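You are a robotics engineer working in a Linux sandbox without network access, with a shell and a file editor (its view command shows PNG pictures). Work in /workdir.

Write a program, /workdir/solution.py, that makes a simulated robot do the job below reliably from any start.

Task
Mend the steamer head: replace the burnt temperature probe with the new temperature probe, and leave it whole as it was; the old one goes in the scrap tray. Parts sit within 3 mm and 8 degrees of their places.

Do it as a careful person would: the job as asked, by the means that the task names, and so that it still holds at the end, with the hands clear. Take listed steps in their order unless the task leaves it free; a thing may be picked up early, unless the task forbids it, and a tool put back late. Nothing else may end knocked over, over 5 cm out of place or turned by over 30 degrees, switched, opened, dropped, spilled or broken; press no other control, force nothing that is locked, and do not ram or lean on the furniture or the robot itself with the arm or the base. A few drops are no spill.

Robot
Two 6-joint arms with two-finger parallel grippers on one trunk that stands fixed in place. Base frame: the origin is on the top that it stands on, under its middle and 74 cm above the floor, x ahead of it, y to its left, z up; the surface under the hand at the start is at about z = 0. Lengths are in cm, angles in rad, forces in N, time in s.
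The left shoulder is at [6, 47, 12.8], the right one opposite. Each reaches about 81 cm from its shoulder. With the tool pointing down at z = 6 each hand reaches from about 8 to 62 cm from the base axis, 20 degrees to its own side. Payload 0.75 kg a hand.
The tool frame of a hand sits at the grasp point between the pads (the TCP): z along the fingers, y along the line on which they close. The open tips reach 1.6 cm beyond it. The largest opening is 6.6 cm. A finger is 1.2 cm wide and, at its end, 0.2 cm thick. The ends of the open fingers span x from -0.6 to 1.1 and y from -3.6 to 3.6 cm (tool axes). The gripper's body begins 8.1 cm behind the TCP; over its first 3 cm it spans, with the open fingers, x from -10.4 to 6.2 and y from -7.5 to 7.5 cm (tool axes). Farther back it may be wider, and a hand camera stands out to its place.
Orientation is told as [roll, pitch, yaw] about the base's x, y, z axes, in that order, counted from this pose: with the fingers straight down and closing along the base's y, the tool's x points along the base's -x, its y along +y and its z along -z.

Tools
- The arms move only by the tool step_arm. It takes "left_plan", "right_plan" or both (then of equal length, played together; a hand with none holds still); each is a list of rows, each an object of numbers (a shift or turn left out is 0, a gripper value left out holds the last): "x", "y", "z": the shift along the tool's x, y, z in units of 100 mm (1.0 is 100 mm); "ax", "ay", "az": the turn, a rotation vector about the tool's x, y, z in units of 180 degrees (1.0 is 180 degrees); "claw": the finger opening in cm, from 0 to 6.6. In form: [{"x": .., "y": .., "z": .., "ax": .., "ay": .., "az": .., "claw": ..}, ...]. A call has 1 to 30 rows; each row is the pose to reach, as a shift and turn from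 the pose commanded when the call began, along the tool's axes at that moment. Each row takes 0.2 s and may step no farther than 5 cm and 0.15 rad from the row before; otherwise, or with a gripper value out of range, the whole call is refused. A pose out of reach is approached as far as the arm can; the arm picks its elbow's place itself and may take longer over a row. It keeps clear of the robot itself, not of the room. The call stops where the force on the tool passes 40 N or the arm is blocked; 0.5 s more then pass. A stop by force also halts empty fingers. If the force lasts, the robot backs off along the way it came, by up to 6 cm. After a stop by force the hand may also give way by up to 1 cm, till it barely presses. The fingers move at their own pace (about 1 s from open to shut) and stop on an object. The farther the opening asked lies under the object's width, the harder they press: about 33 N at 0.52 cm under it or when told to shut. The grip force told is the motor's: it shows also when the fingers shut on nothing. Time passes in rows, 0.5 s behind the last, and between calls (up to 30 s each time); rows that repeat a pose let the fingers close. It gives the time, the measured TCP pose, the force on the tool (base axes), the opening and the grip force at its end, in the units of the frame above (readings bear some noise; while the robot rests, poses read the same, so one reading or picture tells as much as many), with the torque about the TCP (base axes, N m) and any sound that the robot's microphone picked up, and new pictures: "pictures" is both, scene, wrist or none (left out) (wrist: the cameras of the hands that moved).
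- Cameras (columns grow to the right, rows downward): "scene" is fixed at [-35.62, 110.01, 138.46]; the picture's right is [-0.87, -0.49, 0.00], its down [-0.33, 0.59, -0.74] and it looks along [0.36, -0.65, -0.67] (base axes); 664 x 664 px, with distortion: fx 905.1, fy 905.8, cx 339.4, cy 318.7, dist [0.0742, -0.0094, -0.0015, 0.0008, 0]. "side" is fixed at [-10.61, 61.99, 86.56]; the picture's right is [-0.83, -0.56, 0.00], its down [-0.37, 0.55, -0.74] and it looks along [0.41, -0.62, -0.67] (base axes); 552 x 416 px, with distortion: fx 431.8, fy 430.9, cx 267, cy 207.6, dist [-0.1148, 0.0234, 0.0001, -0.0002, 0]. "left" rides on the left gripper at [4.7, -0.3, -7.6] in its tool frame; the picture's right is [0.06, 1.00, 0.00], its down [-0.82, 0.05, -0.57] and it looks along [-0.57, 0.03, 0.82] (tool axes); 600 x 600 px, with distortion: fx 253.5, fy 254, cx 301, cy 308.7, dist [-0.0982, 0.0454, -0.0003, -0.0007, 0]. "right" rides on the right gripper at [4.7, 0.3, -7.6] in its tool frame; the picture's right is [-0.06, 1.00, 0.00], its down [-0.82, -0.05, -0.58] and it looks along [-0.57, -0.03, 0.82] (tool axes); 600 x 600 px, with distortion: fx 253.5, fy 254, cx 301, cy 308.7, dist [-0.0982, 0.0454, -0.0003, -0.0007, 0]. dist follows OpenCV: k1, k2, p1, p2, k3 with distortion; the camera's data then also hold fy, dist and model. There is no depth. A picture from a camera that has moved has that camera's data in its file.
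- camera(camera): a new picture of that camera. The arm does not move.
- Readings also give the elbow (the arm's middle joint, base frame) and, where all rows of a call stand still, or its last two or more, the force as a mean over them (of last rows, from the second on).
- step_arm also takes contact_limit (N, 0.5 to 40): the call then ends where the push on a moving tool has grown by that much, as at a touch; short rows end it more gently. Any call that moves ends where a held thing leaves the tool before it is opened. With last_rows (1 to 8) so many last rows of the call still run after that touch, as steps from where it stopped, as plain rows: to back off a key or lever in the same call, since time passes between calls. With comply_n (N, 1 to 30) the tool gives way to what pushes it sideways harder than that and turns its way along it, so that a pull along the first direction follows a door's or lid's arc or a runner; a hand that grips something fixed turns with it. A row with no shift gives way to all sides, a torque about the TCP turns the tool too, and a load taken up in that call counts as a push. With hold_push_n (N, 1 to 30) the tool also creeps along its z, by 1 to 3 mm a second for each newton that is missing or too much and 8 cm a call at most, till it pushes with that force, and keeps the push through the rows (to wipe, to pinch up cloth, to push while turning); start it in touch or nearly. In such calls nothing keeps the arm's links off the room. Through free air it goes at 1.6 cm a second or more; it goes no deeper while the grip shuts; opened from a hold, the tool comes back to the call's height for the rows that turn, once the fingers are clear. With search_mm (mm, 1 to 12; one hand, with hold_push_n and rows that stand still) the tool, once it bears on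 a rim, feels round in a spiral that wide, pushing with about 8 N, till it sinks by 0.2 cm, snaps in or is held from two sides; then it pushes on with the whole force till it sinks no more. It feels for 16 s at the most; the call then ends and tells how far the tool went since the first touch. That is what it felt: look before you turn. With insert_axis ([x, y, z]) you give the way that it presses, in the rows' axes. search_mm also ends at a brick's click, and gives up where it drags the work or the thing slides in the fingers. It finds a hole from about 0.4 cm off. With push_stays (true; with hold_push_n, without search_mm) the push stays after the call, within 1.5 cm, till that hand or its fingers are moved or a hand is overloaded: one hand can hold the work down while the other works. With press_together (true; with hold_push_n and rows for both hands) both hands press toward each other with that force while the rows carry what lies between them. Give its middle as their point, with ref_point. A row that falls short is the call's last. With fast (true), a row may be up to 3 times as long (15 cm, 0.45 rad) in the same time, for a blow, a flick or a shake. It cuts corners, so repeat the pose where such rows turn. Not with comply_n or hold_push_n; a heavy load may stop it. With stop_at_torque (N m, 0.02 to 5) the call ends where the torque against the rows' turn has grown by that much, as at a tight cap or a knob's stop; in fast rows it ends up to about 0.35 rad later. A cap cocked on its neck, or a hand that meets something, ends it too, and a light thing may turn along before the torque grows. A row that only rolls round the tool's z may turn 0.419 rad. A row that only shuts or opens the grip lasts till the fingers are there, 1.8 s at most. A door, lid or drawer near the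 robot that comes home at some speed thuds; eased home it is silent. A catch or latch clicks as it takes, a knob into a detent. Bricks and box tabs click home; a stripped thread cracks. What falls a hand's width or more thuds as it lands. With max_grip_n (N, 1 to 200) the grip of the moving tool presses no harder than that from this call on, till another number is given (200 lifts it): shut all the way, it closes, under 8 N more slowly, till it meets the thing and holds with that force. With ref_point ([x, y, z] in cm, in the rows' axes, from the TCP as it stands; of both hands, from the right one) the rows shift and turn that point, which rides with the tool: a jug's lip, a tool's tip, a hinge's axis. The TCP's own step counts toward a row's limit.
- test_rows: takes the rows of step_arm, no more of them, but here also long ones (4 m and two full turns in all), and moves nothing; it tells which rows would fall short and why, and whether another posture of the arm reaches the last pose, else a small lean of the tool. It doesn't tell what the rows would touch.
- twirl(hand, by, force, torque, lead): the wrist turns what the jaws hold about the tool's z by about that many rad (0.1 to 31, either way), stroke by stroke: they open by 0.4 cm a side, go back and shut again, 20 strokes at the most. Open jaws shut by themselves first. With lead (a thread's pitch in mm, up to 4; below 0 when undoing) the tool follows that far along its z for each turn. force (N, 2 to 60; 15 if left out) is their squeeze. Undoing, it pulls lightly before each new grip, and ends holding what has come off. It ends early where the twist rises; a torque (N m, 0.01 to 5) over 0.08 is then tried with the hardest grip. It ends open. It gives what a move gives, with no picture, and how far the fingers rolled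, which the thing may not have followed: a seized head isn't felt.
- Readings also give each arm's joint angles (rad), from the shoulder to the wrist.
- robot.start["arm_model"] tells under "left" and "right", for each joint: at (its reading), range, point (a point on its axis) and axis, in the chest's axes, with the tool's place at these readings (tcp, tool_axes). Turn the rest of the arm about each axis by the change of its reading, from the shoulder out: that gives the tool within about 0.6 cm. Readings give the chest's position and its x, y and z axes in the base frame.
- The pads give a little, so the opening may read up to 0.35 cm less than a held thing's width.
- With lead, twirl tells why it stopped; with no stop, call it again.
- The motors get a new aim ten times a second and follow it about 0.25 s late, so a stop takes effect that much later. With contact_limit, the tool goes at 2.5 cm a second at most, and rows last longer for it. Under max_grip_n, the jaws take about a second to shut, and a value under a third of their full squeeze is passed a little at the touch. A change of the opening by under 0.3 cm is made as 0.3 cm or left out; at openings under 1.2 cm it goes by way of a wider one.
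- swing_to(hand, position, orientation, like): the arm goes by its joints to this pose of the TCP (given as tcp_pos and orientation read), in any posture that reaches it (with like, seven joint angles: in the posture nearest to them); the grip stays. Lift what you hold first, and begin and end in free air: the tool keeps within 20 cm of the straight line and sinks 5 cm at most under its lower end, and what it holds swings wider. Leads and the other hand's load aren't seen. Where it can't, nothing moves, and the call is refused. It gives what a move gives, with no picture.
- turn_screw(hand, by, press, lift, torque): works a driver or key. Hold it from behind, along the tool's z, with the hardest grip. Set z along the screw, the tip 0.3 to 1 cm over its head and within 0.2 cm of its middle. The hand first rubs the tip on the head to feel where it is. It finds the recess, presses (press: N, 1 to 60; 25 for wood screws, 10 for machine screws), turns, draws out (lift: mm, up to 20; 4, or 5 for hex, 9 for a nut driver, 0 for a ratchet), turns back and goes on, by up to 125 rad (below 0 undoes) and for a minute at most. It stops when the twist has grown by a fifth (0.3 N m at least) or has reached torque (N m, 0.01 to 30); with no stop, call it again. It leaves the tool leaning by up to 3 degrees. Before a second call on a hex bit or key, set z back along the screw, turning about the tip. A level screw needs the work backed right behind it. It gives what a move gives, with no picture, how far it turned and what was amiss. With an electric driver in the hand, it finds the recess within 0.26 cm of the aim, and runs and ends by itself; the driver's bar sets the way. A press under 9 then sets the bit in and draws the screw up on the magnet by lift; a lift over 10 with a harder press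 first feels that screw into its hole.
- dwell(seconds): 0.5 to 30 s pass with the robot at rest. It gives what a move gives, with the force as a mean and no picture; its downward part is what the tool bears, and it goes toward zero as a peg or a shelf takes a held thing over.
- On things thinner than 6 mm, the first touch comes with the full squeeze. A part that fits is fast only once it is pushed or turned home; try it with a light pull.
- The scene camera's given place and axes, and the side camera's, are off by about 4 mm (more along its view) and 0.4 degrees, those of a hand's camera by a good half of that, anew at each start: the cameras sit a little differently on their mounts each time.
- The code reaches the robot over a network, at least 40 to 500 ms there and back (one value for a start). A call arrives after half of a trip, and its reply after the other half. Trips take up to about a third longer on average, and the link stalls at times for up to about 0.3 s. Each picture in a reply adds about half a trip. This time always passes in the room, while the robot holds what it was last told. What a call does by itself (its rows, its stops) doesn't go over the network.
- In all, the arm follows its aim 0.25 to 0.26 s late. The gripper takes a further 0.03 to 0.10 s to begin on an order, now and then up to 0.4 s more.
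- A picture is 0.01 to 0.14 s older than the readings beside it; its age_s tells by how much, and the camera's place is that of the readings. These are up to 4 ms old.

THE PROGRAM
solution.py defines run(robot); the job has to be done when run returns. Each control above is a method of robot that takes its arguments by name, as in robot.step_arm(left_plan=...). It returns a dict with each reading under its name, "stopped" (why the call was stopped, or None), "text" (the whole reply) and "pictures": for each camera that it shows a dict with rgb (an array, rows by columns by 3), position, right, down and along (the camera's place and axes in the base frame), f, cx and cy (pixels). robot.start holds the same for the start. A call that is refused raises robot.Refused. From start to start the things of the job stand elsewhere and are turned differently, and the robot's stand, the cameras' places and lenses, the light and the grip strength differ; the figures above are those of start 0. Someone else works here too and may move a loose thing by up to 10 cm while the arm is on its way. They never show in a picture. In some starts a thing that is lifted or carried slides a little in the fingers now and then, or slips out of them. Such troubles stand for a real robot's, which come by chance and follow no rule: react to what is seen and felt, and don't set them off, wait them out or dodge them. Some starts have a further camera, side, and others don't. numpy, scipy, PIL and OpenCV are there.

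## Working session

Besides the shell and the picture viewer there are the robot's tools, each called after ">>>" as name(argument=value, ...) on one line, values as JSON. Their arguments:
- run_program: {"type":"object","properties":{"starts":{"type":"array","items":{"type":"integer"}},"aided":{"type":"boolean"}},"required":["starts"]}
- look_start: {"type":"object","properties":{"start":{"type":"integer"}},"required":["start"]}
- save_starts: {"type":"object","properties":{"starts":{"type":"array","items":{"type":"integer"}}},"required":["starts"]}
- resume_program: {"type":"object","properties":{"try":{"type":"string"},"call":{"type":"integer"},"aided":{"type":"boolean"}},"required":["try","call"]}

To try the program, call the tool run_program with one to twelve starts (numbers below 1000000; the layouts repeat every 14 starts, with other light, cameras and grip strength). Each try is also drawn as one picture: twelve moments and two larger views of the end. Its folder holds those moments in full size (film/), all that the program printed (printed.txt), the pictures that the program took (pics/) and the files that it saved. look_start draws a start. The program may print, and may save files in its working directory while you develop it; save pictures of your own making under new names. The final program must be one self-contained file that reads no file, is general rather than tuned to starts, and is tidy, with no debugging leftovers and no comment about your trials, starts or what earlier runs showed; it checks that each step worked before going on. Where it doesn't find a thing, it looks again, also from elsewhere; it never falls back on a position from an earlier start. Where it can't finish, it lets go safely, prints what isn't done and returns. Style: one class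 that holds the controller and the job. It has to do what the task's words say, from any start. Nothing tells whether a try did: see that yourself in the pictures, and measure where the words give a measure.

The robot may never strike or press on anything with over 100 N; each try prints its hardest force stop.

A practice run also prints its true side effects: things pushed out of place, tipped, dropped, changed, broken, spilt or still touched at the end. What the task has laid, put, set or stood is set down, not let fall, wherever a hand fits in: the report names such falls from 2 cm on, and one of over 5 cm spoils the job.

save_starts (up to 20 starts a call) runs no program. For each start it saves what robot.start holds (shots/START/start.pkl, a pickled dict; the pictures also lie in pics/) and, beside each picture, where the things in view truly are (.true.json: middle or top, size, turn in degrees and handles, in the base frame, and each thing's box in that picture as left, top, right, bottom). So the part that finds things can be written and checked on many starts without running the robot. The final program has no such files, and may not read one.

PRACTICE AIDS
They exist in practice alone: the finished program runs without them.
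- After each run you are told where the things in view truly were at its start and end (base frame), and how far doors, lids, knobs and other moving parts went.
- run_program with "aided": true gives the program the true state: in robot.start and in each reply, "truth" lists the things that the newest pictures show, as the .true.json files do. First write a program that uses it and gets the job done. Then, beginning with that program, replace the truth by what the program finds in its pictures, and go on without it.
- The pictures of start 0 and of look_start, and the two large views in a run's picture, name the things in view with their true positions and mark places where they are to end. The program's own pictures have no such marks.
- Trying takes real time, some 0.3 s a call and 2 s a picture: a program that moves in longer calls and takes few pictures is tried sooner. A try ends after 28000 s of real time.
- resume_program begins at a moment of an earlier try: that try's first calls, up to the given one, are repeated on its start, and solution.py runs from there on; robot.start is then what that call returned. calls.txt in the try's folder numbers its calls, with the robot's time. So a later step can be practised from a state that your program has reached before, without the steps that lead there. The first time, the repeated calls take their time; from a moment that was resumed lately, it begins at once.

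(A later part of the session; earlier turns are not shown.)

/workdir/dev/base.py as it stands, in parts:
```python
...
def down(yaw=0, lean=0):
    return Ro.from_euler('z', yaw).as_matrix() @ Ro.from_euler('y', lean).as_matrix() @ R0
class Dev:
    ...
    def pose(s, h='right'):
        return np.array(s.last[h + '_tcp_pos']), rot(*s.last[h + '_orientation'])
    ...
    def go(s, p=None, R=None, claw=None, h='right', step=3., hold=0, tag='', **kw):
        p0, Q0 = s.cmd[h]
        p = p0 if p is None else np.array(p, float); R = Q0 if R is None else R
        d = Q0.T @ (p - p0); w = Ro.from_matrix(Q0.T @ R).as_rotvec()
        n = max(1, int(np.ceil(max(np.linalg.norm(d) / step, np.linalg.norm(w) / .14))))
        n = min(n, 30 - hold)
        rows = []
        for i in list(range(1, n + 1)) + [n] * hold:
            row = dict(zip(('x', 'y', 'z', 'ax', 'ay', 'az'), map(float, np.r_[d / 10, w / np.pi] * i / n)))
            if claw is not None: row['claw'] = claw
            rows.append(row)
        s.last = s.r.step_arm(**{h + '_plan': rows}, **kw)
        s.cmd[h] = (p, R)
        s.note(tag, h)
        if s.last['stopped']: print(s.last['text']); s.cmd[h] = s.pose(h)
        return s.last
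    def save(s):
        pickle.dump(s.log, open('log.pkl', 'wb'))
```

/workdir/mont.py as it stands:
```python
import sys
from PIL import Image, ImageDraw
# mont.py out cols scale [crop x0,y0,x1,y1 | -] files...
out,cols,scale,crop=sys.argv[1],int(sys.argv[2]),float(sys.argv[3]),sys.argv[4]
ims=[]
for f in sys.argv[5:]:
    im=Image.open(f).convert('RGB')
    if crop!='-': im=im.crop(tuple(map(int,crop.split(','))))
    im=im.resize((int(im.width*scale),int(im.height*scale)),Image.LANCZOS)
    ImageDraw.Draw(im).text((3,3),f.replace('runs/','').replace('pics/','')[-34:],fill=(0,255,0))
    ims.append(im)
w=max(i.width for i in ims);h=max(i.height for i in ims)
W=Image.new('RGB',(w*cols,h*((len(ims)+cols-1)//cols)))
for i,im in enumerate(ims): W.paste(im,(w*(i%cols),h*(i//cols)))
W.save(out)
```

View /tmp/m.png

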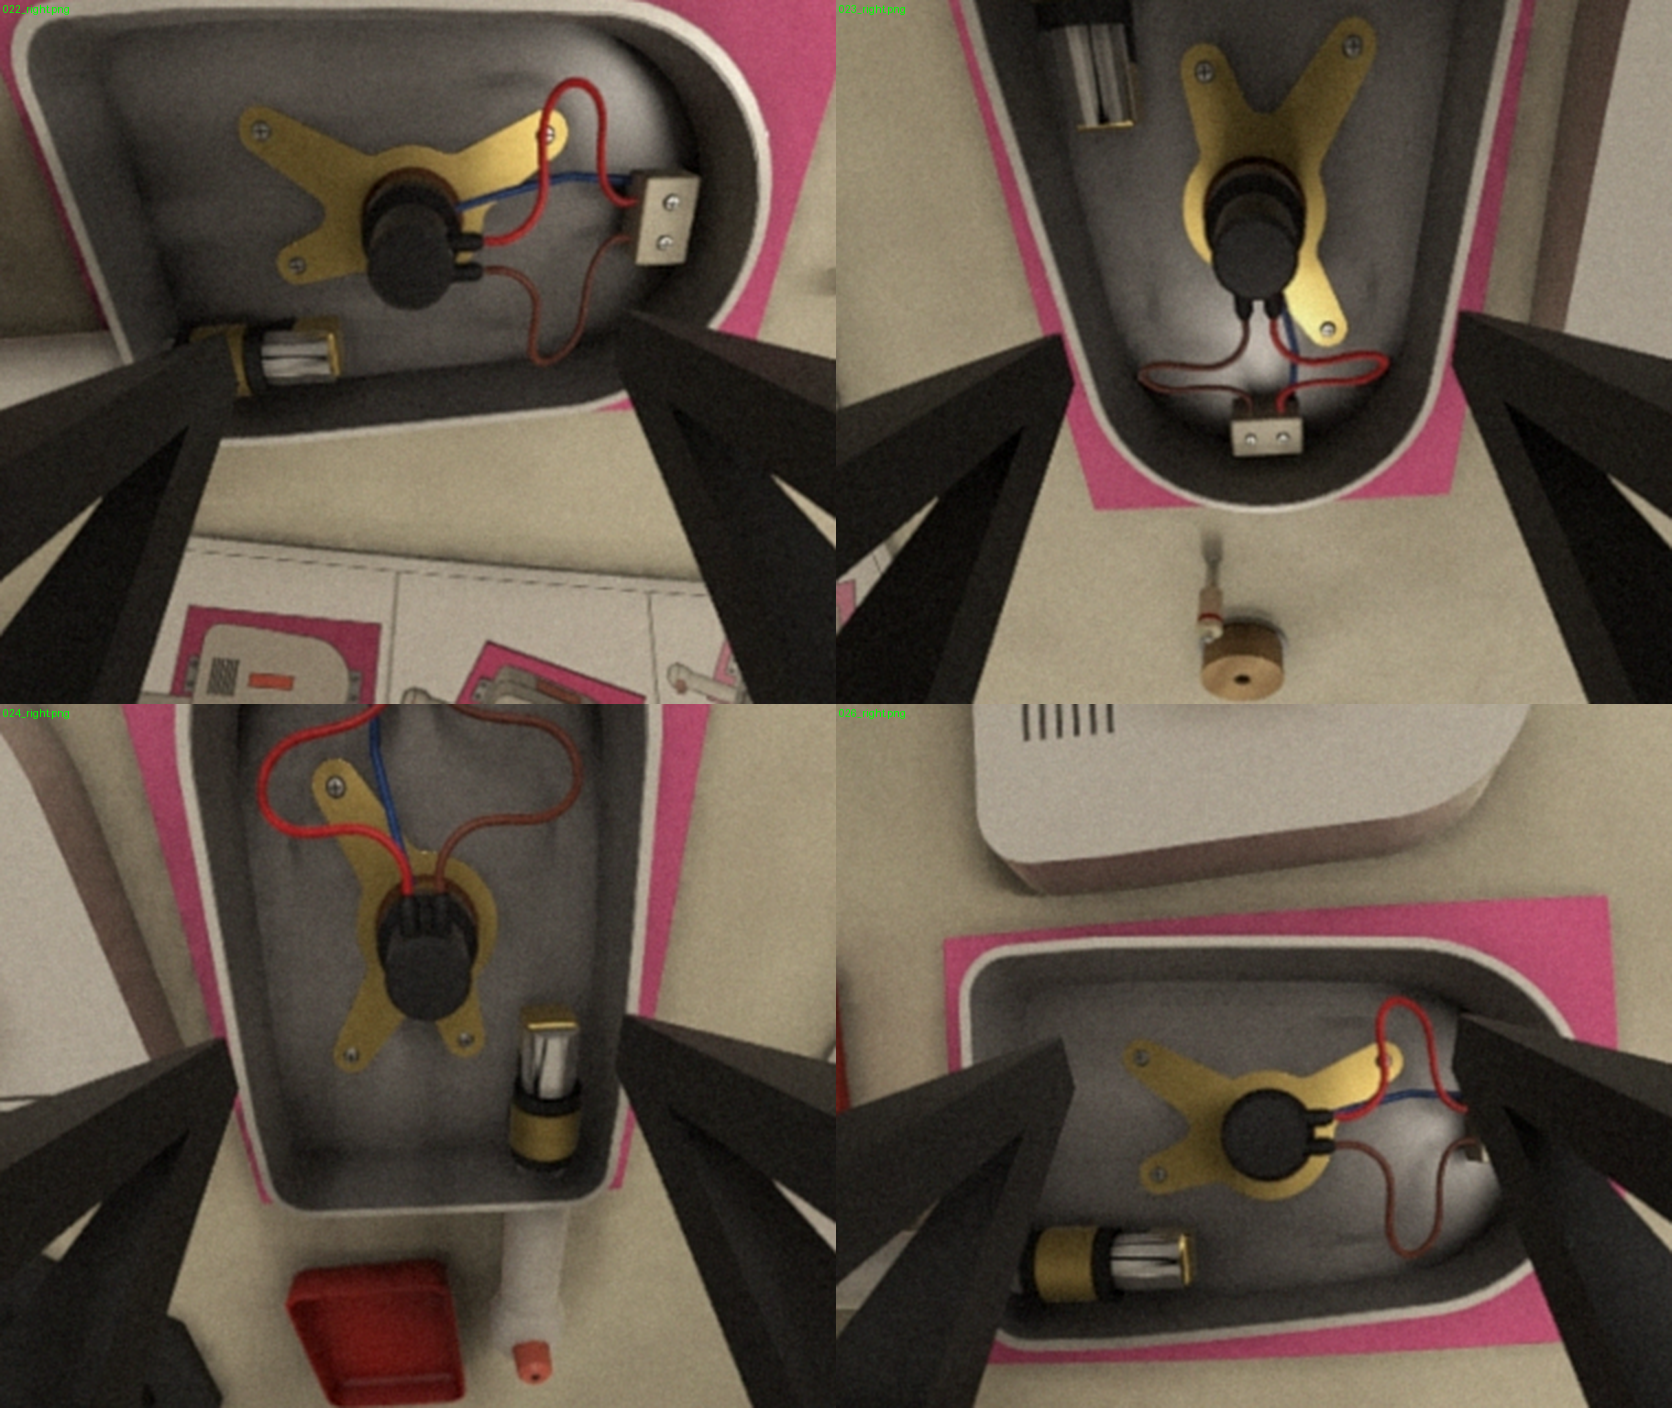

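View /tmp/m2.png

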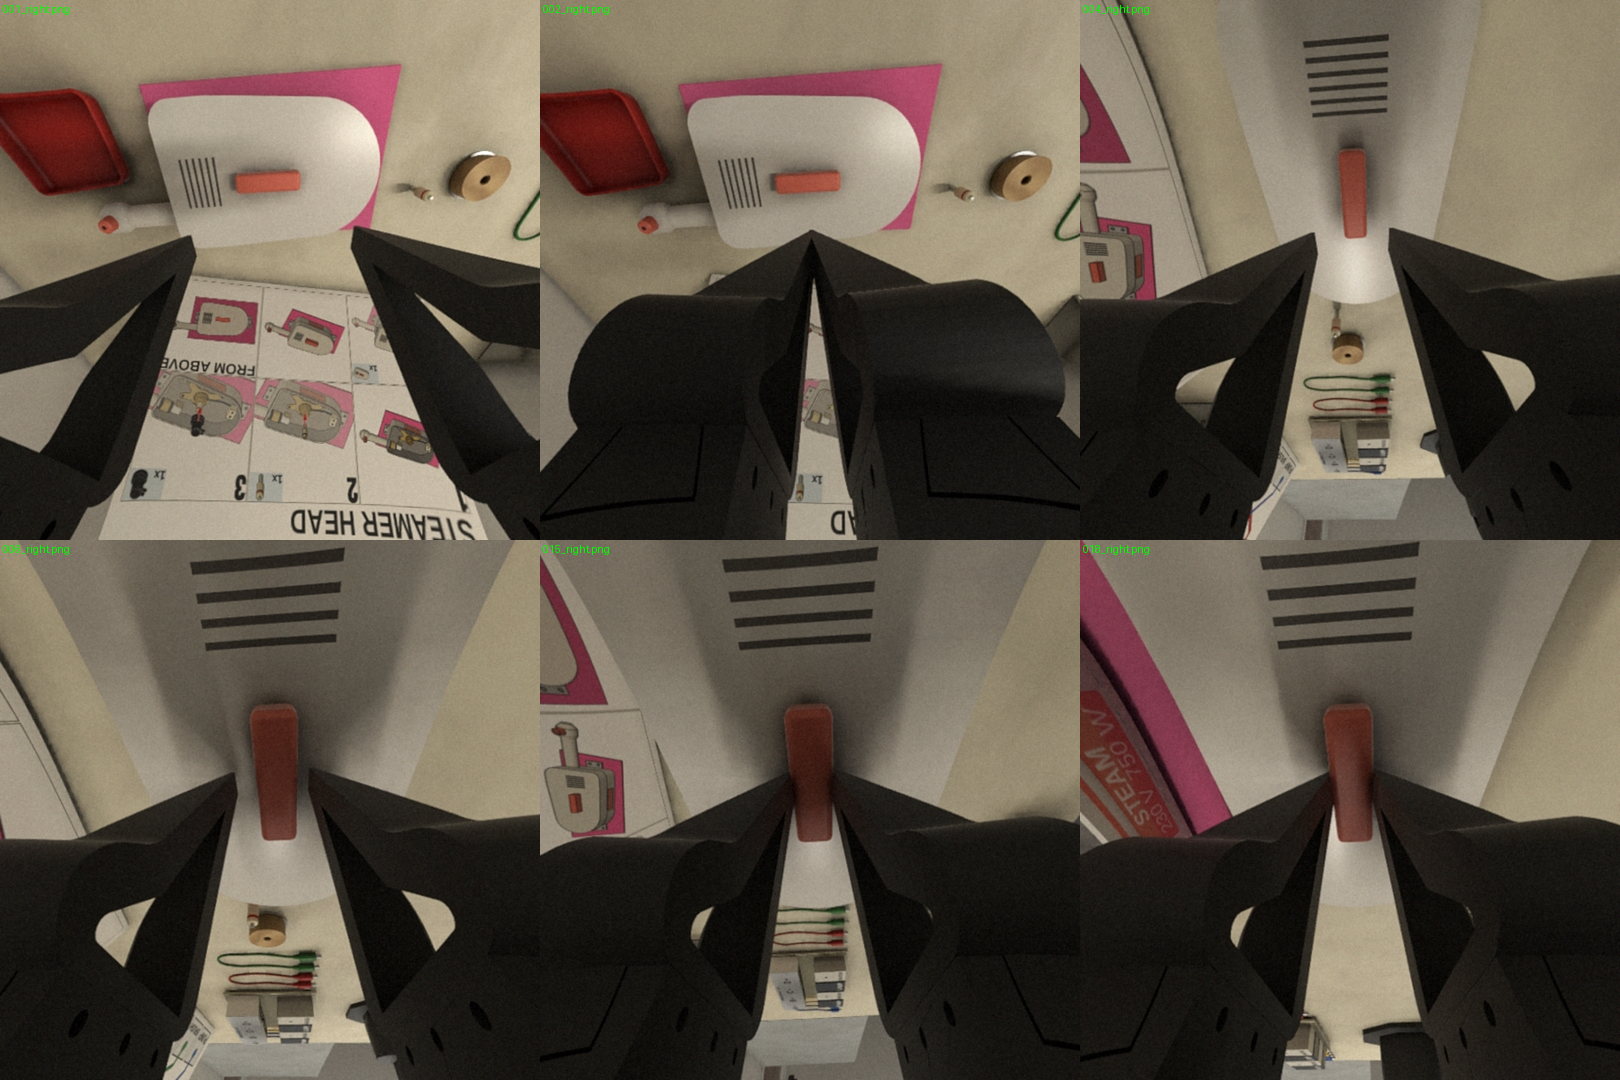

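```bash
cd /workdir && cat >> dev/base.py <<'E'
    def tr(s, *names):
        for t in s.last.get('truth', []):
            if any(n in t['name'] for n in names): print('     ', {k: v for k, v in t.items() if k != 'box'})
E
sed -i "s/if s.last\['stopped'\]: print(s.last\['text'\]); s.cmd\[h\] = s.pose(h)/if s.last['stopped']: s.cmd[h] = s.pose(h)\n        for k in s.last:\n            if 'sound' in k or 'hear' in k: print('   ', k, s.last[k])/" dev/base.py
cat > dev/x2.py <<'E'
def run(robot):
    d = Dev(robot)
    N=('cap','probe')
    d.go([31.6,-20.7,10], down(np.pi/2), claw=4, hold=2, tag='above', pictures='wrist')
    d.go([31.6,-20.7,6.2], step=1, hold=2, tag='at', pictures='wrist')
    d.go(claw=0, tag='grip', pictures='wrist'); d.tr(*N)
    for z in (6.7,7.2,7.7,8.2,9,10):
        d.go([31.6,-20.7,z], hold=2, step=.3, tag='lift', pictures='wrist'); d.tr('cap')
    print(d.last['text'][-500:])
    d.go([31.6,-20.7,11.5], hold=2, step=.5, tag='lift', pictures='both'); d.tr(*N)
    d.go([31.6,-16.7,12], hold=2, step=.5, tag='fwd', pictures='both'); d.tr(*N)
    d.go([27.6,-16.7,12], hold=2, step=.5, tag='side', pictures='both'); d.tr(*N)
    # the left hand looks from the side
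    d.go([31.6,10,20], down(-np.pi/2,-0.5), h='left', hold=2, tag='L', pictures='both')
    d.go([31.6,-3,12], down(-np.pi/2,-0.7), h='left', hold=2, tag='L', pictures='both'); d.tr(*N)
    d.go([24.6,-16.7,12], hold=2, step=.5, tag='side', pictures='both'); d.tr(*N)
    robot.camera(camera='left')
    d.go([22.6,-16.7,10], hold=2, step=.5, tag='side', pictures='both'); d.tr(*N)
    robot.camera(camera='left')
    d.save()
E
cat dev/base.py dev/x2.py > solution.py
```

```text
(no output)
```

>>> resume_program(try="002_start1", call=22, aided=true)

```text
start 1: the program ran to its end; ended at 71 s after 18 calls; force stops 0; side effects: head cap is still touched; picture: runs/003_start1/film.png
truly, at the start (base frame, cm): new temperature probe middle [34.8, -3.2, 2.4], turned -6.0 degrees; head cover middle [31.6, -20.7, 6.7], turned -90.0 degrees; head scrap top [28.1, -43.3, 0.4], turned -86.0 degrees; machine base middle [35.1, 45.0, 2.3], turned -90.0 degrees; wiring chart middle [63.5, 45.0, 13.3], turned -90.0 degrees; red lead middle [36.9, 24.6, 0.3]; red plug middle [28.0, 26.6, 0.7], turned 90.0 degrees; red plug middle [28.0, 22.4, 0.7], turned 90.0 degrees; scrap tray middle [28.1, -43.3, 1.1], turned -86.0 degrees; green plug middle [28.0, 18.1, 0.7], turned 90.0 degrees; green lead middle [36.9, 16.0, 0.3]; green plug middle [28.0, 13.9, 0.7], turned 90.0 degrees; steamer head leaflet middle [59.1, -17.9, 13.3], turned -101.0 degrees
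truly, at the end (base frame, cm): new temperature probe middle [34.8, -3.2, 2.4], turned -6.0 degrees; contact cap middle [23.7, -17.4, 7.6], turned -92.0 degrees; head cover middle [15.2, -20.7, 2.2], turned -90.0 degrees; burnt temperature probe middle [31.6, -21.0, 3.8], turned -88.0 degrees; head scrap top [28.1, -43.3, 0.4], turned -86.0 degrees; red probe wire middle [27.2, -14.8, 5.5]; brown probe wire middle [28.2, -14.8, 5.5]; probe holder middle [33.7, 4.0, 1.2], turned -89.0 degrees; green plug middle [28.0, 13.9, 0.7], turned 90.0 degrees; green lead middle [36.9, 16.0, 0.3]; green plug middle [28.0, 18.1, 0.7], turned 90.0 degrees; scrap tray middle [28.1, -43.3, 1.1], turned -86.0 degrees; red plug middle [28.0, 22.4, 0.7], turned 90.0 degrees; red lead middle [36.9, 24.6, 0.3]; steamer head leaflet middle [59.1, -17.9, 13.3], turned -101.0 degrees; red plug middle [28.0, 26.6, 0.7], turned 90.0 degrees
.4, -15.3, 10.8], [30.9, -14.8, 2.8], [31.0, -14.0, 2.5]], 'top_z': 10.8}
      {'name': 'brown probe wire', 'centre': [30.4, -14.6, 6.7], 'corners': [[28.4, -14.5, 10.5], [28.2, -15.3, 10.7], [32.2, -14.9, 3.1], [32.2, -14.0, 2.5]], 'top_z': 10.7}
      {'name': 'probe holder', 'centre': [33.7, 4.0, 1.2], 'size': [5.4, 5.4, 2.4], 'yaw': -89.0, 'tilt': 0, 'foot_top_z': [0.0, 2.4]}
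side t 68.6 pos [ 25.49 -17.24  10.99] d [ 0.89 -0.54 -1.01] dR [-1.6   0.31 -1.48] F [9.5, 7.9, -6.1] T [-0.22, 0.11, -0.1] open 2.0 32.0 stop None
      {'name': 'new temperature probe', 'centre': [34.8, -3.2, 2.4], 'size': [1.2, 1.2, 4.7], 'yaw': -6.0, 'tilt': 0, 'foot_top_z': [0.0, 4.7]}
      {'name': 'contact cap', 'centre': [25.5, -17.4, 9.4], 'size': [3.4, 3.0, 4.0], 'yaw': -92.0, 'tilt': 2, 'foot_top_z': [7.4, 11.5]}
      {'name': 'burnt temperature probe', 'centre': [31.6, -21.0, 3.8], 'size': [1.2, 1.2, 4.7], 'yaw': -88.0, 'tilt': 0, 'foot_top_z': [1.4, 6.1]}
      {'name': 'red probe wire', 'centre': [28.1, -14.8, 6.4], 'corners': [[25.4, -15.1, 10.1], [25.2, -15.6, 10.3], [30.9, -14.5, 2.7], [31.0, -14.0, 2.5]], 'top_z': 10.3}
      {'name': 'brown probe wire', 'centre': [29.1, -14.8, 6.4], 'corners': [[26.1, -15.3, 10.2], [26.0, -15.6, 10.3], [32.1, -14.3, 2.5], [32.2, -14.0, 2.5]], 'top_z': 10.3}
      {'name': 'probe holder', 'centre': [33.7, 4.0, 1.2], 'size': [5.4, 5.4, 2.4], 'yaw': -89.0, 'tilt': 0, 'foot_top_z': [0.0, 2.4]}
side t 70.9 pos [ 23.65 -17.24   9.17] d [ 1.05 -0.54 -0.83] dR [-1.26 -0.09 -1.94] F [10.3, 6.9, -5.4] T [-0.2, 0.07, -0.15] open 2.0 32.3 stop None
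      {'name': 'new temperature probe', 'centre': [34.8, -3.2, 2.4], 'size': [1.2, 1.2, 4.7], 'yaw': -6.0, 'tilt': 0, 'foot_top_z': [0.0, 4.7]}
      {'name': 'contact cap', 'centre': [23.7, -17.4, 7.6], 'size': [3.4, 3.0, 4.0], 'yaw': -92.0, 'tilt': 2, 'foot_top_z': [5.5, 9.6]}
      {'name': 'burnt temperature probe', 'centre': [31.6, -21.0, 3.8], 'size': [1.2, 1.2, 4.7], 'yaw': -88.0, 'tilt': 0, 'foot_top_z': [1.4, 6.1]}
      {'name': 'red probe wire', 'centre': [27.2, -14.8, 5.5], 'corners': [[23.5, -15.3, 8.5], [23.4, -15.6, 8.5], [31.1, -14.3, 2.5], [31.0, -14.0, 2.5]], 'top_z': 8.5}
      {'name': 'brown probe wire', 'centre': [28.2, -14.8, 5.5], 'corners': [[24.3, -15.3, 8.5], [24.2, -15.6, 8.5], [32.1, -14.3, 2.5], [32.2, -14.0, 2.5]], 'top_z': 8.5}
      {'name': 'probe holder', 'centre': [33.7, 4.0, 1.2], 'size': [5.4, 5.4, 2.4], 'yaw': -89.0, 'tilt': 0, 'foot_top_z': [0.0, 2.4]}
```

```bash
cd /workdir/runs/003_start1; grep -v "wire\|holder\|'new temp" printed.txt | cut -c1-220 | grep -v "^right\|^chest"; ls pics/*.png | tr '\n' ' '; cd pics; python3 /workdir/mont.py /tmp/m.png 3 1.6 130,110,470,410 $(ls *right.png | sed -n '2p;3p;4p;7p;10p;11p;12p;13p;15p')
```

```text
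above t 41.6 pos [ 31.62 -20.64  10.27] d [0.02 0.06 0.27] dR [ 0.   -0.11  0.13] F [0.8, 0.3, 2.4] T [-0.17, 0.07, 0.01] open 4.0 0.1 stop None
at t 43.4 pos [ 31.64 -20.65   6.34] d [0.04 0.05 0.14] dR [ 0.   -0.11  0.18] F [1.2, 1.1, 2.5] T [-0.16, 0.1, 0.01] open 4.0 0.0 stop None
grip t 44.6 pos [ 31.6  -20.69   6.24] d [0.   0.01 0.04] dR [ 0.23 -0.11  0.07] F [1.1, 1.6, 5.3] T [-0.15, 0.1, 0.07] open 2.0 31.8 stop None
      {'name': 'contact cap', 'centre': [31.6, -20.8, 4.6], 'size': [3.4, 3.0, 4.0], 'yaw': -90.0, 'tilt': 0, 'foot_top_z': [2.6, 6.6]}
lift t 46.0 pos [ 31.6  -20.69   6.25] d [ 0.    0.01 -0.45] dR [ 0.11 -0.11  0.07] F [3.2, 3.5, -8.9] T [0.24, -0.29, 0.04] open 2.0 32.0 stop None
      {'name': 'contact cap', 'centre': [31.6, -20.8, 4.6], 'size': [3.4, 3.0, 4.0], 'yaw': -90.0, 'tilt': 0, 'foot_top_z': [2.6, 6.6]}
lift t 47.4 pos [ 31.57 -20.72   6.55] d [-0.03 -0.02 -0.65] dR [-0.23  0.29  0.01] F [3.0, 2.3, -5.1] T [0.15, -0.18, 0.05] open 2.0 31.5 stop None
    heard pop
      {'name': 'contact cap', 'centre': [31.6, -20.8, 4.9], 'size': [3.4, 3.0, 4.0], 'yaw': -90.0, 'tilt': 0, 'foot_top_z': [2.9, 6.9]}
lift t 48.7 pos [ 31.47 -20.82   6.93] d [-0.13 -0.12 -0.77] dR [-0.46  0.52  0.01] F [1.4, 2.8, -5.0] T [0.18, -0.16, -0.04] open 2.0 32.3 stop None
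      {'name': 'contact cap', 'centre': [31.5, -21.0, 5.3], 'size': [3.4, 3.0, 4.0], 'yaw': -90.0, 'tilt': 1, 'foot_top_z': [3.3, 7.3]}
lift t 50.1 pos [ 31.46 -20.86   7.29] d [-0.14 -0.16 -0.91] dR [-0.69  0.69  0.01] F [3.6, 2.5, -5.9] T [0.2, -0.12, 0.02] open 2.0 31.9 stop None
      {'name': 'contact cap', 'centre': [31.5, -21.0, 5.6], 'size': [3.4, 3.0, 4.0], 'yaw': -90.0, 'tilt': 1, 'foot_top_z': [3.6, 7.6]}
lift t 51.7 pos [ 31.43 -20.88   8.06] d [-0.17 -0.18 -0.94] dR [-0.92  0.92  0.  ] F [2.5, 1.7, -5.3] T [0.19, -0.13, -0.02] open 2.0 32.0 stop None
      {'name': 'contact cap', 'centre': [31.4, -21.0, 6.4], 'size': [3.4, 3.0, 4.0], 'yaw': -90.0, 'tilt': 1, 'foot_top_z': [4.4, 8.5]}
lift t 53.5 pos [ 31.37 -20.93   8.94] d [-0.23 -0.23 -1.06] dR [-0.97  0.97  0.  ] F [1.0, 0.5, -4.5] T [0.14, -0.1, -0.04] open 2.0 32.2 stop None
      {'name': 'contact cap', 'centre': [31.4, -21.1, 7.3], 'size': [3.4, 3.0, 4.0], 'yaw': -90.0, 'tilt': 1, 'foot_top_z': [5.3, 9.3]}
.08]
lift t 55.1 pos [ 31.39 -20.89  10.52] d [-0.21 -0.19 -0.98] dR [-1.09  1.09  0.  ] F [0.5, 0.3, -4.9] T [0.12, -0.14, -0.01] open 2.0 32.7 stop None
      {'name': 'contact cap', 'centre': [31.4, -21.0, 8.9], 'size': [3.4, 3.0, 4.0], 'yaw': -90.0, 'tilt': 1, 'foot_top_z': [6.9, 10.9]}
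      {'name': 'burnt temperature probe', 'centre': [31.6, -21.0, 3.8], 'size': [1.2, 1.2, 4.7], 'yaw': -88.0, 'tilt': 0, 'foot_top_z': [1.4, 6.1]}
fwd t 57.9 pos [ 31.5  -17.01  11.77] d [-0.1  -0.31 -0.23] dR [-0.17  0.17 -0.1 ] F [-3.2, -5.1, -2.1] T [0.14, -0.07, -0.05] open 2.0 31.6 stop None
      {'name': 'contact cap', 'centre': [31.5, -17.1, 10.2], 'size': [3.4, 3.0, 4.0], 'yaw': -90.0, 'tilt': 0, 'foot_top_z': [8.2, 12.1]}
      {'name': 'burnt temperature probe', 'centre': [31.6, -21.0, 3.8], 'size': [1.2, 1.2, 4.7], 'yaw': -88.0, 'tilt': 0, 'foot_top_z': [1.4, 6.1]}
side t 60.5 pos [ 27.75 -16.88  11.34] d [ 0.15 -0.18 -0.66] dR [-1.03  0.63 -0.22] F [3.8, 4.0, -1.7] T [-0.03, 0.1, -0.03] open 2.0 31.6 stop None
      {'name': 'contact cap', 'centre': [27.8, -17.0, 9.7], 'size': [3.4, 3.0, 4.0], 'yaw': -90.0, 'tilt': 1, 'foot_top_z': [7.7, 11.7]}
      {'name': 'burnt temperature probe', 'centre': [31.6, -21.0, 3.8], 'size': [1.2, 1.2, 4.7], 'yaw': -88.0, 'tilt': 0, 'foot_top_z': [1.4, 6.1]}
L t 64.1 pos [31.55 10.35 19.7 ] d [-0.05  0.35 -0.3 ] dR [ 0.86 -0.1  -0.13] F [-3.4, 3.9, -0.2] T [0.13, 0.05, -0.07] open 6.6 0.0 stop None
L t 66.4 pos [31.68 -2.57 11.42] d [ 0.08  0.43 -0.58] dR [ 1.43 -0.41 -0.2 ] F [-4.0, 4.6, 0.1] T [0.16, 0.02, -0.05] open 6.6 0.0 stop None
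      {'name': 'contact cap', 'centre': [27.7, -17.0, 9.8], 'size': [3.4, 3.0, 4.0], 'yaw': -90.0, 'tilt': 1, 'foot_top_z': [7.8, 11.8]}
      {'name': 'burnt temperature probe', 'centre': [31.6, -21.0, 3.8], 'size': [1.2, 1.2, 4.7], 'yaw': -88.0, 'tilt': 0, 'foot_top_z': [1.4, 6.1]}
side t 68.6 pos [ 25.49 -17.24  10.99] d [ 0.89 -0.54 -1.01] dR [-1.6   0.31 -1.48] F [9.5, 7.9, -6.1] T [-0.22, 0.11, -0.1] open 2.0 32.0 stop None
      {'name': 'contact cap', 'centre': [25.5, -17.4, 9.4], 'size': [3.4, 3.0, 4.0], 'yaw': -92.0, 'tilt': 2, 'foot_top_z': [7.4, 11.5]}
      {'name': 'burnt temperature probe', 'centre': [31.6, -21.0, 3.8], 'size': [1.2, 1.2, 4.7], 'yaw': -88.0, 'tilt': 0, 'foot_top_z': [1.4, 6.1]}
side t 70.9 pos [ 23.65 -17.24   9.17] d [ 1.05 -0.54 -0.83] dR [-1.26 -0.09 -1.94] F [10.3, 6.9, -5.4] T [-0.2, 0.07, -0.15] open 2.0 32.3 stop None
      {'name': 'contact cap', 'centre': [23.7, -17.4, 7.6], 'size': [3.4, 3.0, 4.0], 'yaw': -92.0, 'tilt': 2, 'foot_top_z': [5.5, 9.6]}
      {'name': 'burnt temperature probe', 'centre': [31.6, -21.0, 3.8], 'size': [1.2, 1.2, 4.7], 'yaw': -88.0, 'tilt': 0, 'foot_top_z': [1.4, 6.1]}
pics/029_right.png pics/030_right.png pics/032_right.png pics/033_right.png pics/034_right.png pics/035_right.png pics/037_right.png pics/038_right.png pics/039_right.png pics/040_right.png pics/042_right.png pics/042_scene.png pics/043_right.png pics/043_scene.png pics/044_right.png pics/044_scene.png pics/045_left.png pics/045_scene.png pics/046_left.png pics/046_scene.png pics/047_right.png pics/047_scene.png pics/048_left.png pics/049_right.png pics/049_scene.png pics/050_left.png 
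```

View /tmp/m.png

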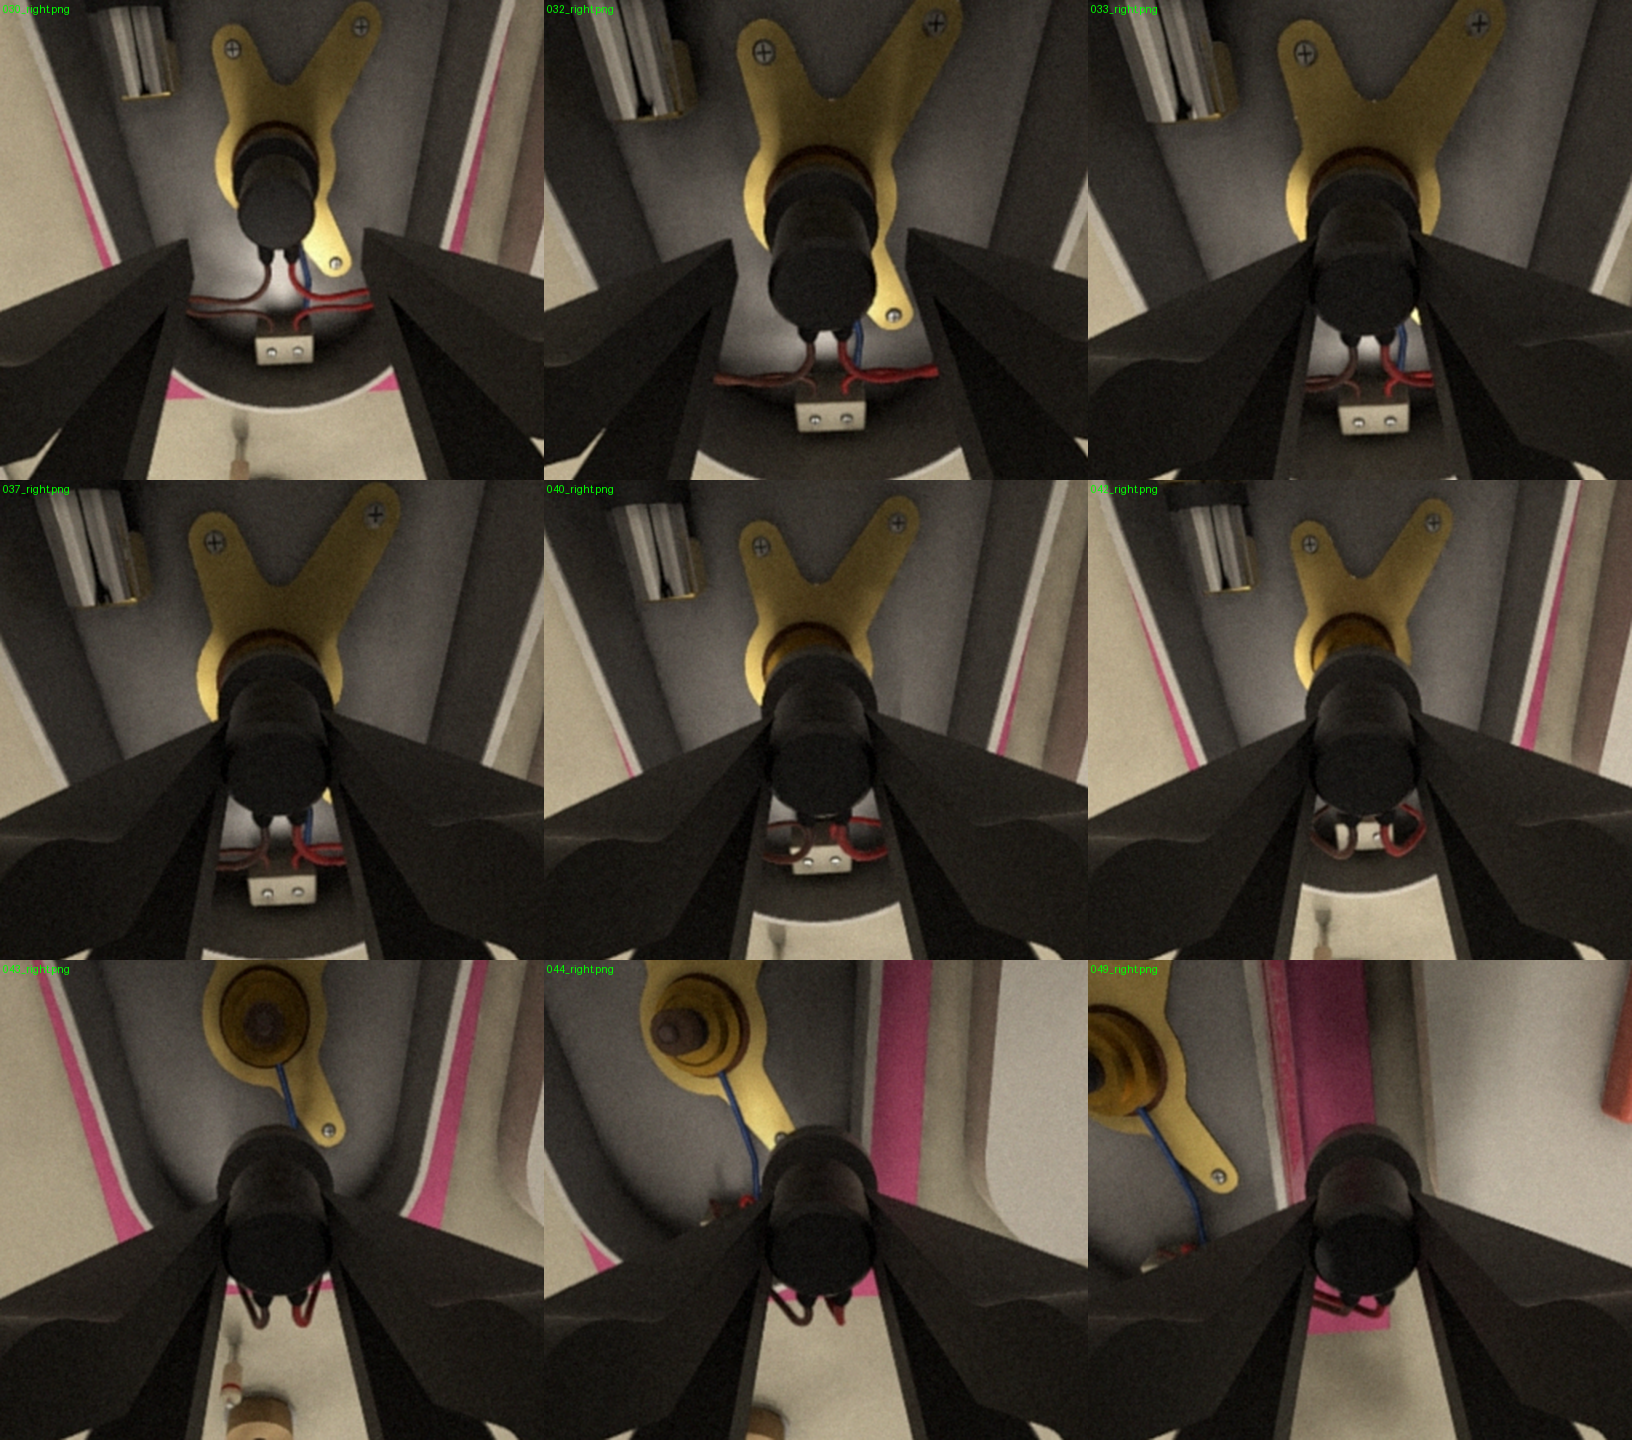

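```bash
cd /workdir/runs/003_start1/pics; python3 - <<'E'
from PIL import Image
W=Image.new('RGB',(1600,1500))
W.paste(Image.open('046_left.png').rotate(180).crop((180,200,420,425)).resize((800,750),Image.LANCZOS),(0,0))
W.paste(Image.open('050_left.png').rotate(180).crop((180,200,420,425)).resize((800,750),Image.LANCZOS),(800,0))
W.paste(Image.open('045_left.png').rotate(180).resize((750,750),Image.LANCZOS),(0,750))
W.paste(Image.open('049_scene.png').resize((750,750),Image.LANCZOS),(800,750))
W.save('/tmp/m.png')
E
```

```text
(no output)
```

View /tmp/m.png

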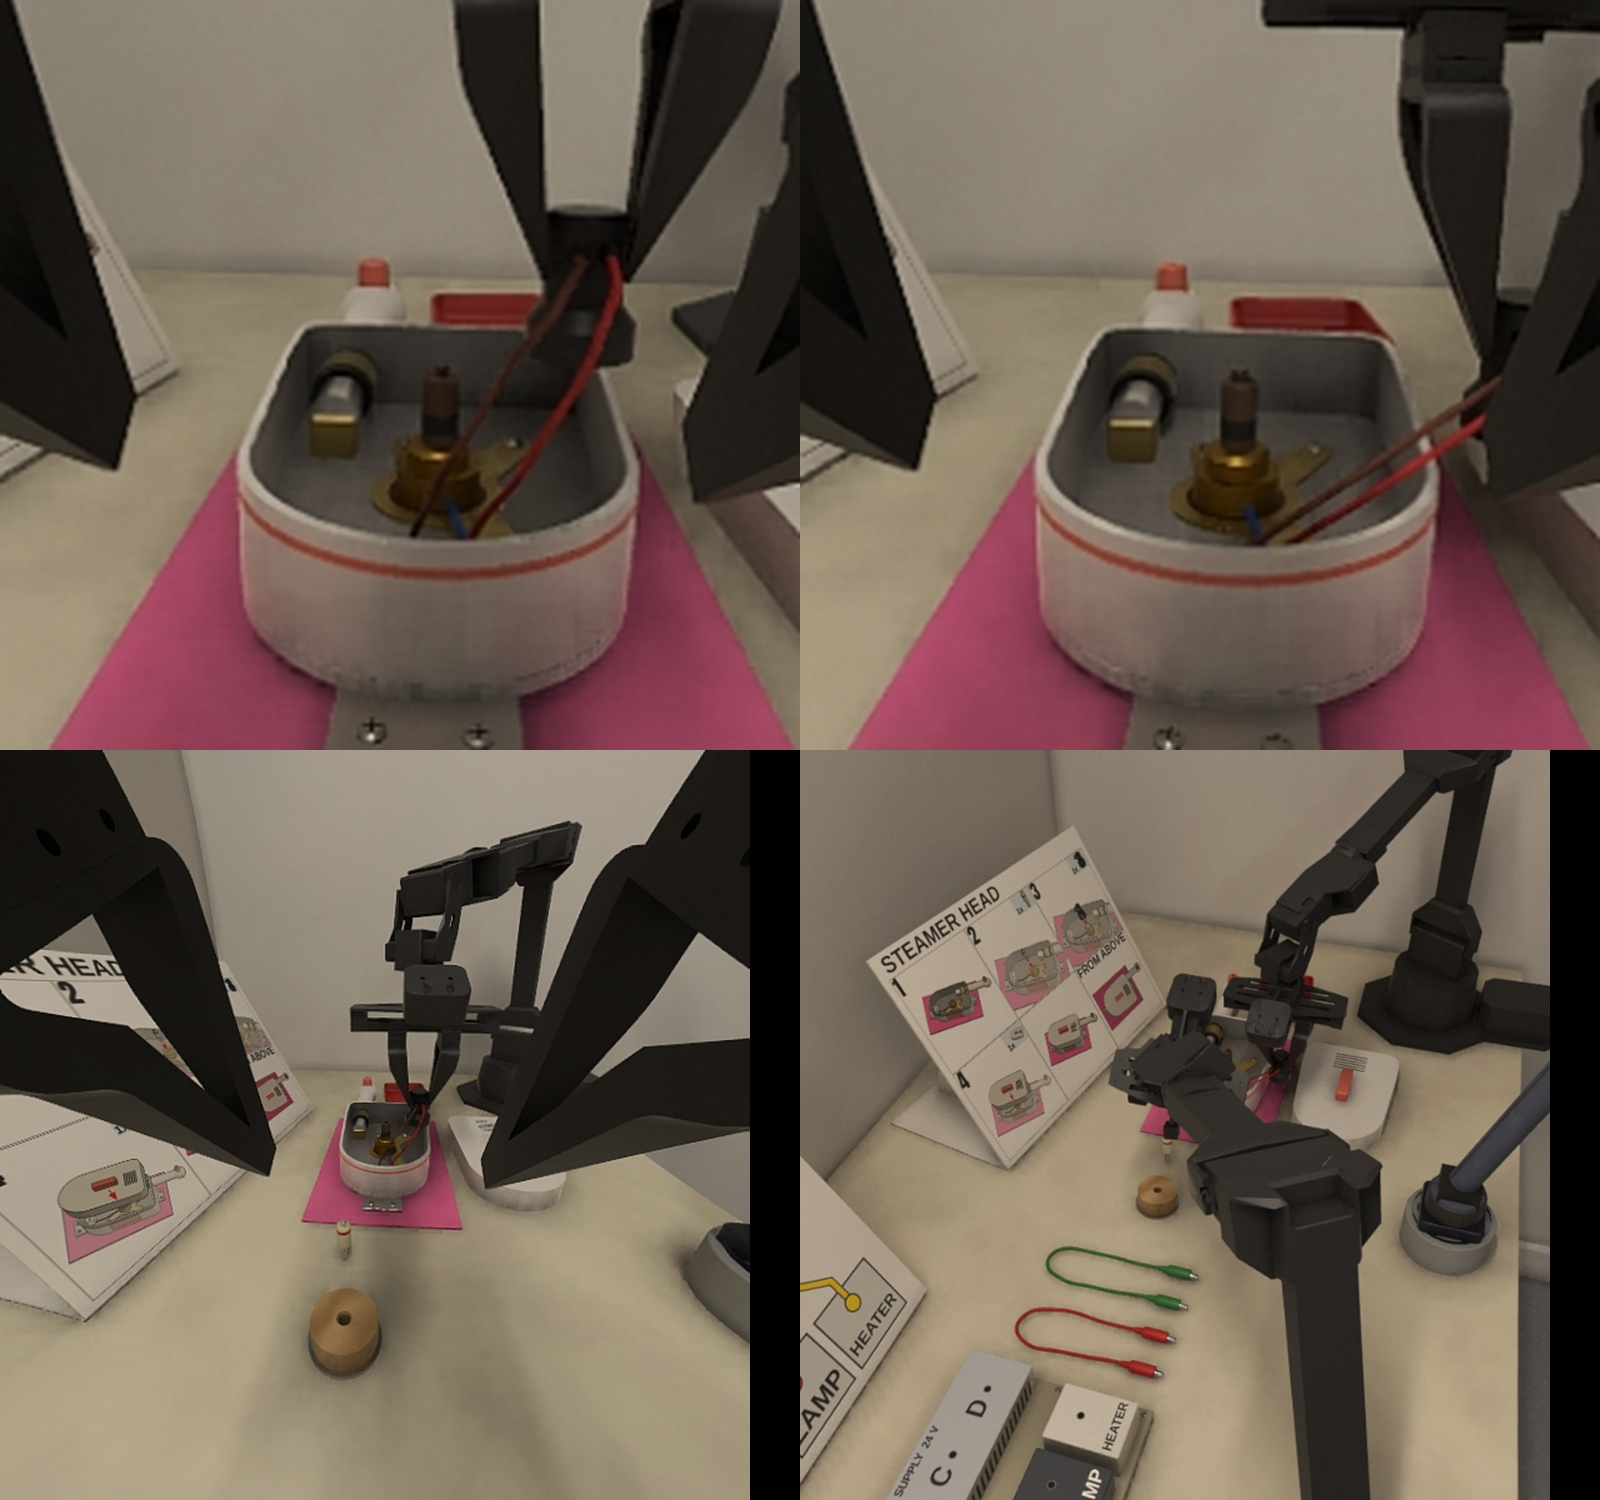

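```bash
cd /workdir && cat runs/003_start1/calls.txt | tail -20 | tr '\n' ';'; cat >> dev/base.py <<'E'
    def thing(s, name):
        for t in s.last.get('truth', []):
            if name in t['name']: return t
    def at(s, p, R=None, h='right', n=4, tol=.05, tag='', pictures=None, **kw):
        R = s.cmd[h][1] if R is None else R
        s.go(p, R, h=h, hold=2, tag=tag, **kw)
        for i in range(n):
            q, Q = s.pose(h); e = np.array(p) - q; w = Ro.from_matrix(R @ Q.T).as_rotvec()
            if np.linalg.norm(e) < tol and np.linalg.norm(w) < .005: break
            s.go(s.cmd[h][0] + e, Ro.from_rotvec(w).as_matrix() @ s.cmd[h][1], h=h, hold=2, tag='   fix')
        if pictures: s.go(h=h, pictures=pictures, tag='   pic')
E
cat > dev/x3.py <<'E'
def run(robot):
    d = Dev(robot)
    Y=down(np.pi/2)
    d.cmd['right']=(np.array([31.6,-20.7,11.5]),Y)
    d.go([31.6,-16.6,11.5], hold=2, step=.5, tag='fwd', pictures='wrist'); d.tr('cap')
    d.go([31.6,-16.6,5.5], hold=2, step=.5, tag='down', pictures='wrist'); d.tr('cap')
    d.go([31.6,-16.6,3], step=.2, tag='down', contact_limit=4, pictures='wrist'); d.tr('cap')
    d.go(claw=3.2, tag='open', pictures='wrist'); d.tr('cap')
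    d.go([31.6,-16.6,11], hold=2, step=1, tag='up', pictures='wrist'); d.tr('cap')
    d.at([31.6,-21,9], tag='over', pictures='wrist'); d.tr('cap','burnt')
    d.at([31.6,-21,5.9], step=.5, tag='at', pictures='wrist'); d.tr('cap','burnt')
    d.go(claw=0, tag='grip', pictures='wrist'); d.tr('burnt')
    for z in (6.3,6.6,6.9,7.2,7.5,8,9,10):
        d.go([31.6,-21,z], hold=2, step=.3, tag='lift', pictures='wrist'); d.tr('burnt')
    d.go([31.6,-21,14], hold=2, step=1, tag='lift', pictures='wrist'); d.tr('burnt')
    d.go([28.1,-43.3,14], hold=2, step=2, tag='tray', pictures='wrist'); d.tr('burnt')
    d.go([28.1,-43.3,6], hold=2, step=2, tag='tray', pictures='wrist'); d.tr('burnt')
    d.go([28.1,-43.3,3], step=.2, tag='down', contact_limit=4, pictures='wrist'); d.tr('burnt')
    d.go(claw=3.2, tag='open', pictures='wrist'); d.tr('burnt')
    d.go([28.1,-43.3,14], hold=2, step=2, tag='tray', pictures='wrist'); d.tr('burnt')
    for yaw,lean,z in ((1,0,9),(1,.5,9),(0,0,9),(0,-.4,10),(-1,0,9),(-1,-.4,10),(0,.5,9)):
        d.go([31.6,-21,z], down(yaw*np.pi/2,lean), claw=6.6, hold=2, tag='look', pictures='wrist')
    d.go([31.6,-21,13], down(0), hold=2, tag='look', pictures='wrist')
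    d.go([34.8,-3.2,13], down(0), hold=2, tag='new', pictures='wrist')
    d.at([34.8,-3.2,8], down(0), tag='new', pictures='wrist')
    d.at([34.8,-3.2,4.5], down(0), step=.5, claw=3, tag='new', pictures='wrist')
    d.go(claw=0, tag='grip', pictures='wrist'); d.tr('new')
    d.go([34.8,-3.2,13], hold=2, step=1, tag='lift', pictures='wrist'); d.tr('new')
    d.save()
E
cat dev/base.py dev/x3.py > solution.py
```

```text
21 36.9 s step_arm;22 40.2 s step_arm;23 41.6 s step_arm;24 43.4 s step_arm;25 44.6 s step_arm;26 46.0 s step_arm;27 47.4 s step_arm;28 48.7 s step_arm;29 50.1 s step_arm;30 51.7 s step_arm;31 53.5 s step_arm;32 55.1 s step_arm;33 57.9 s step_arm;34 60.5 s step_arm;35 64.1 s step_arm;36 66.4 s step_arm;37 68.6 s step_arm;38 68.7 s camera;39 70.9 s step_arm;40 71.0 s camera;
```

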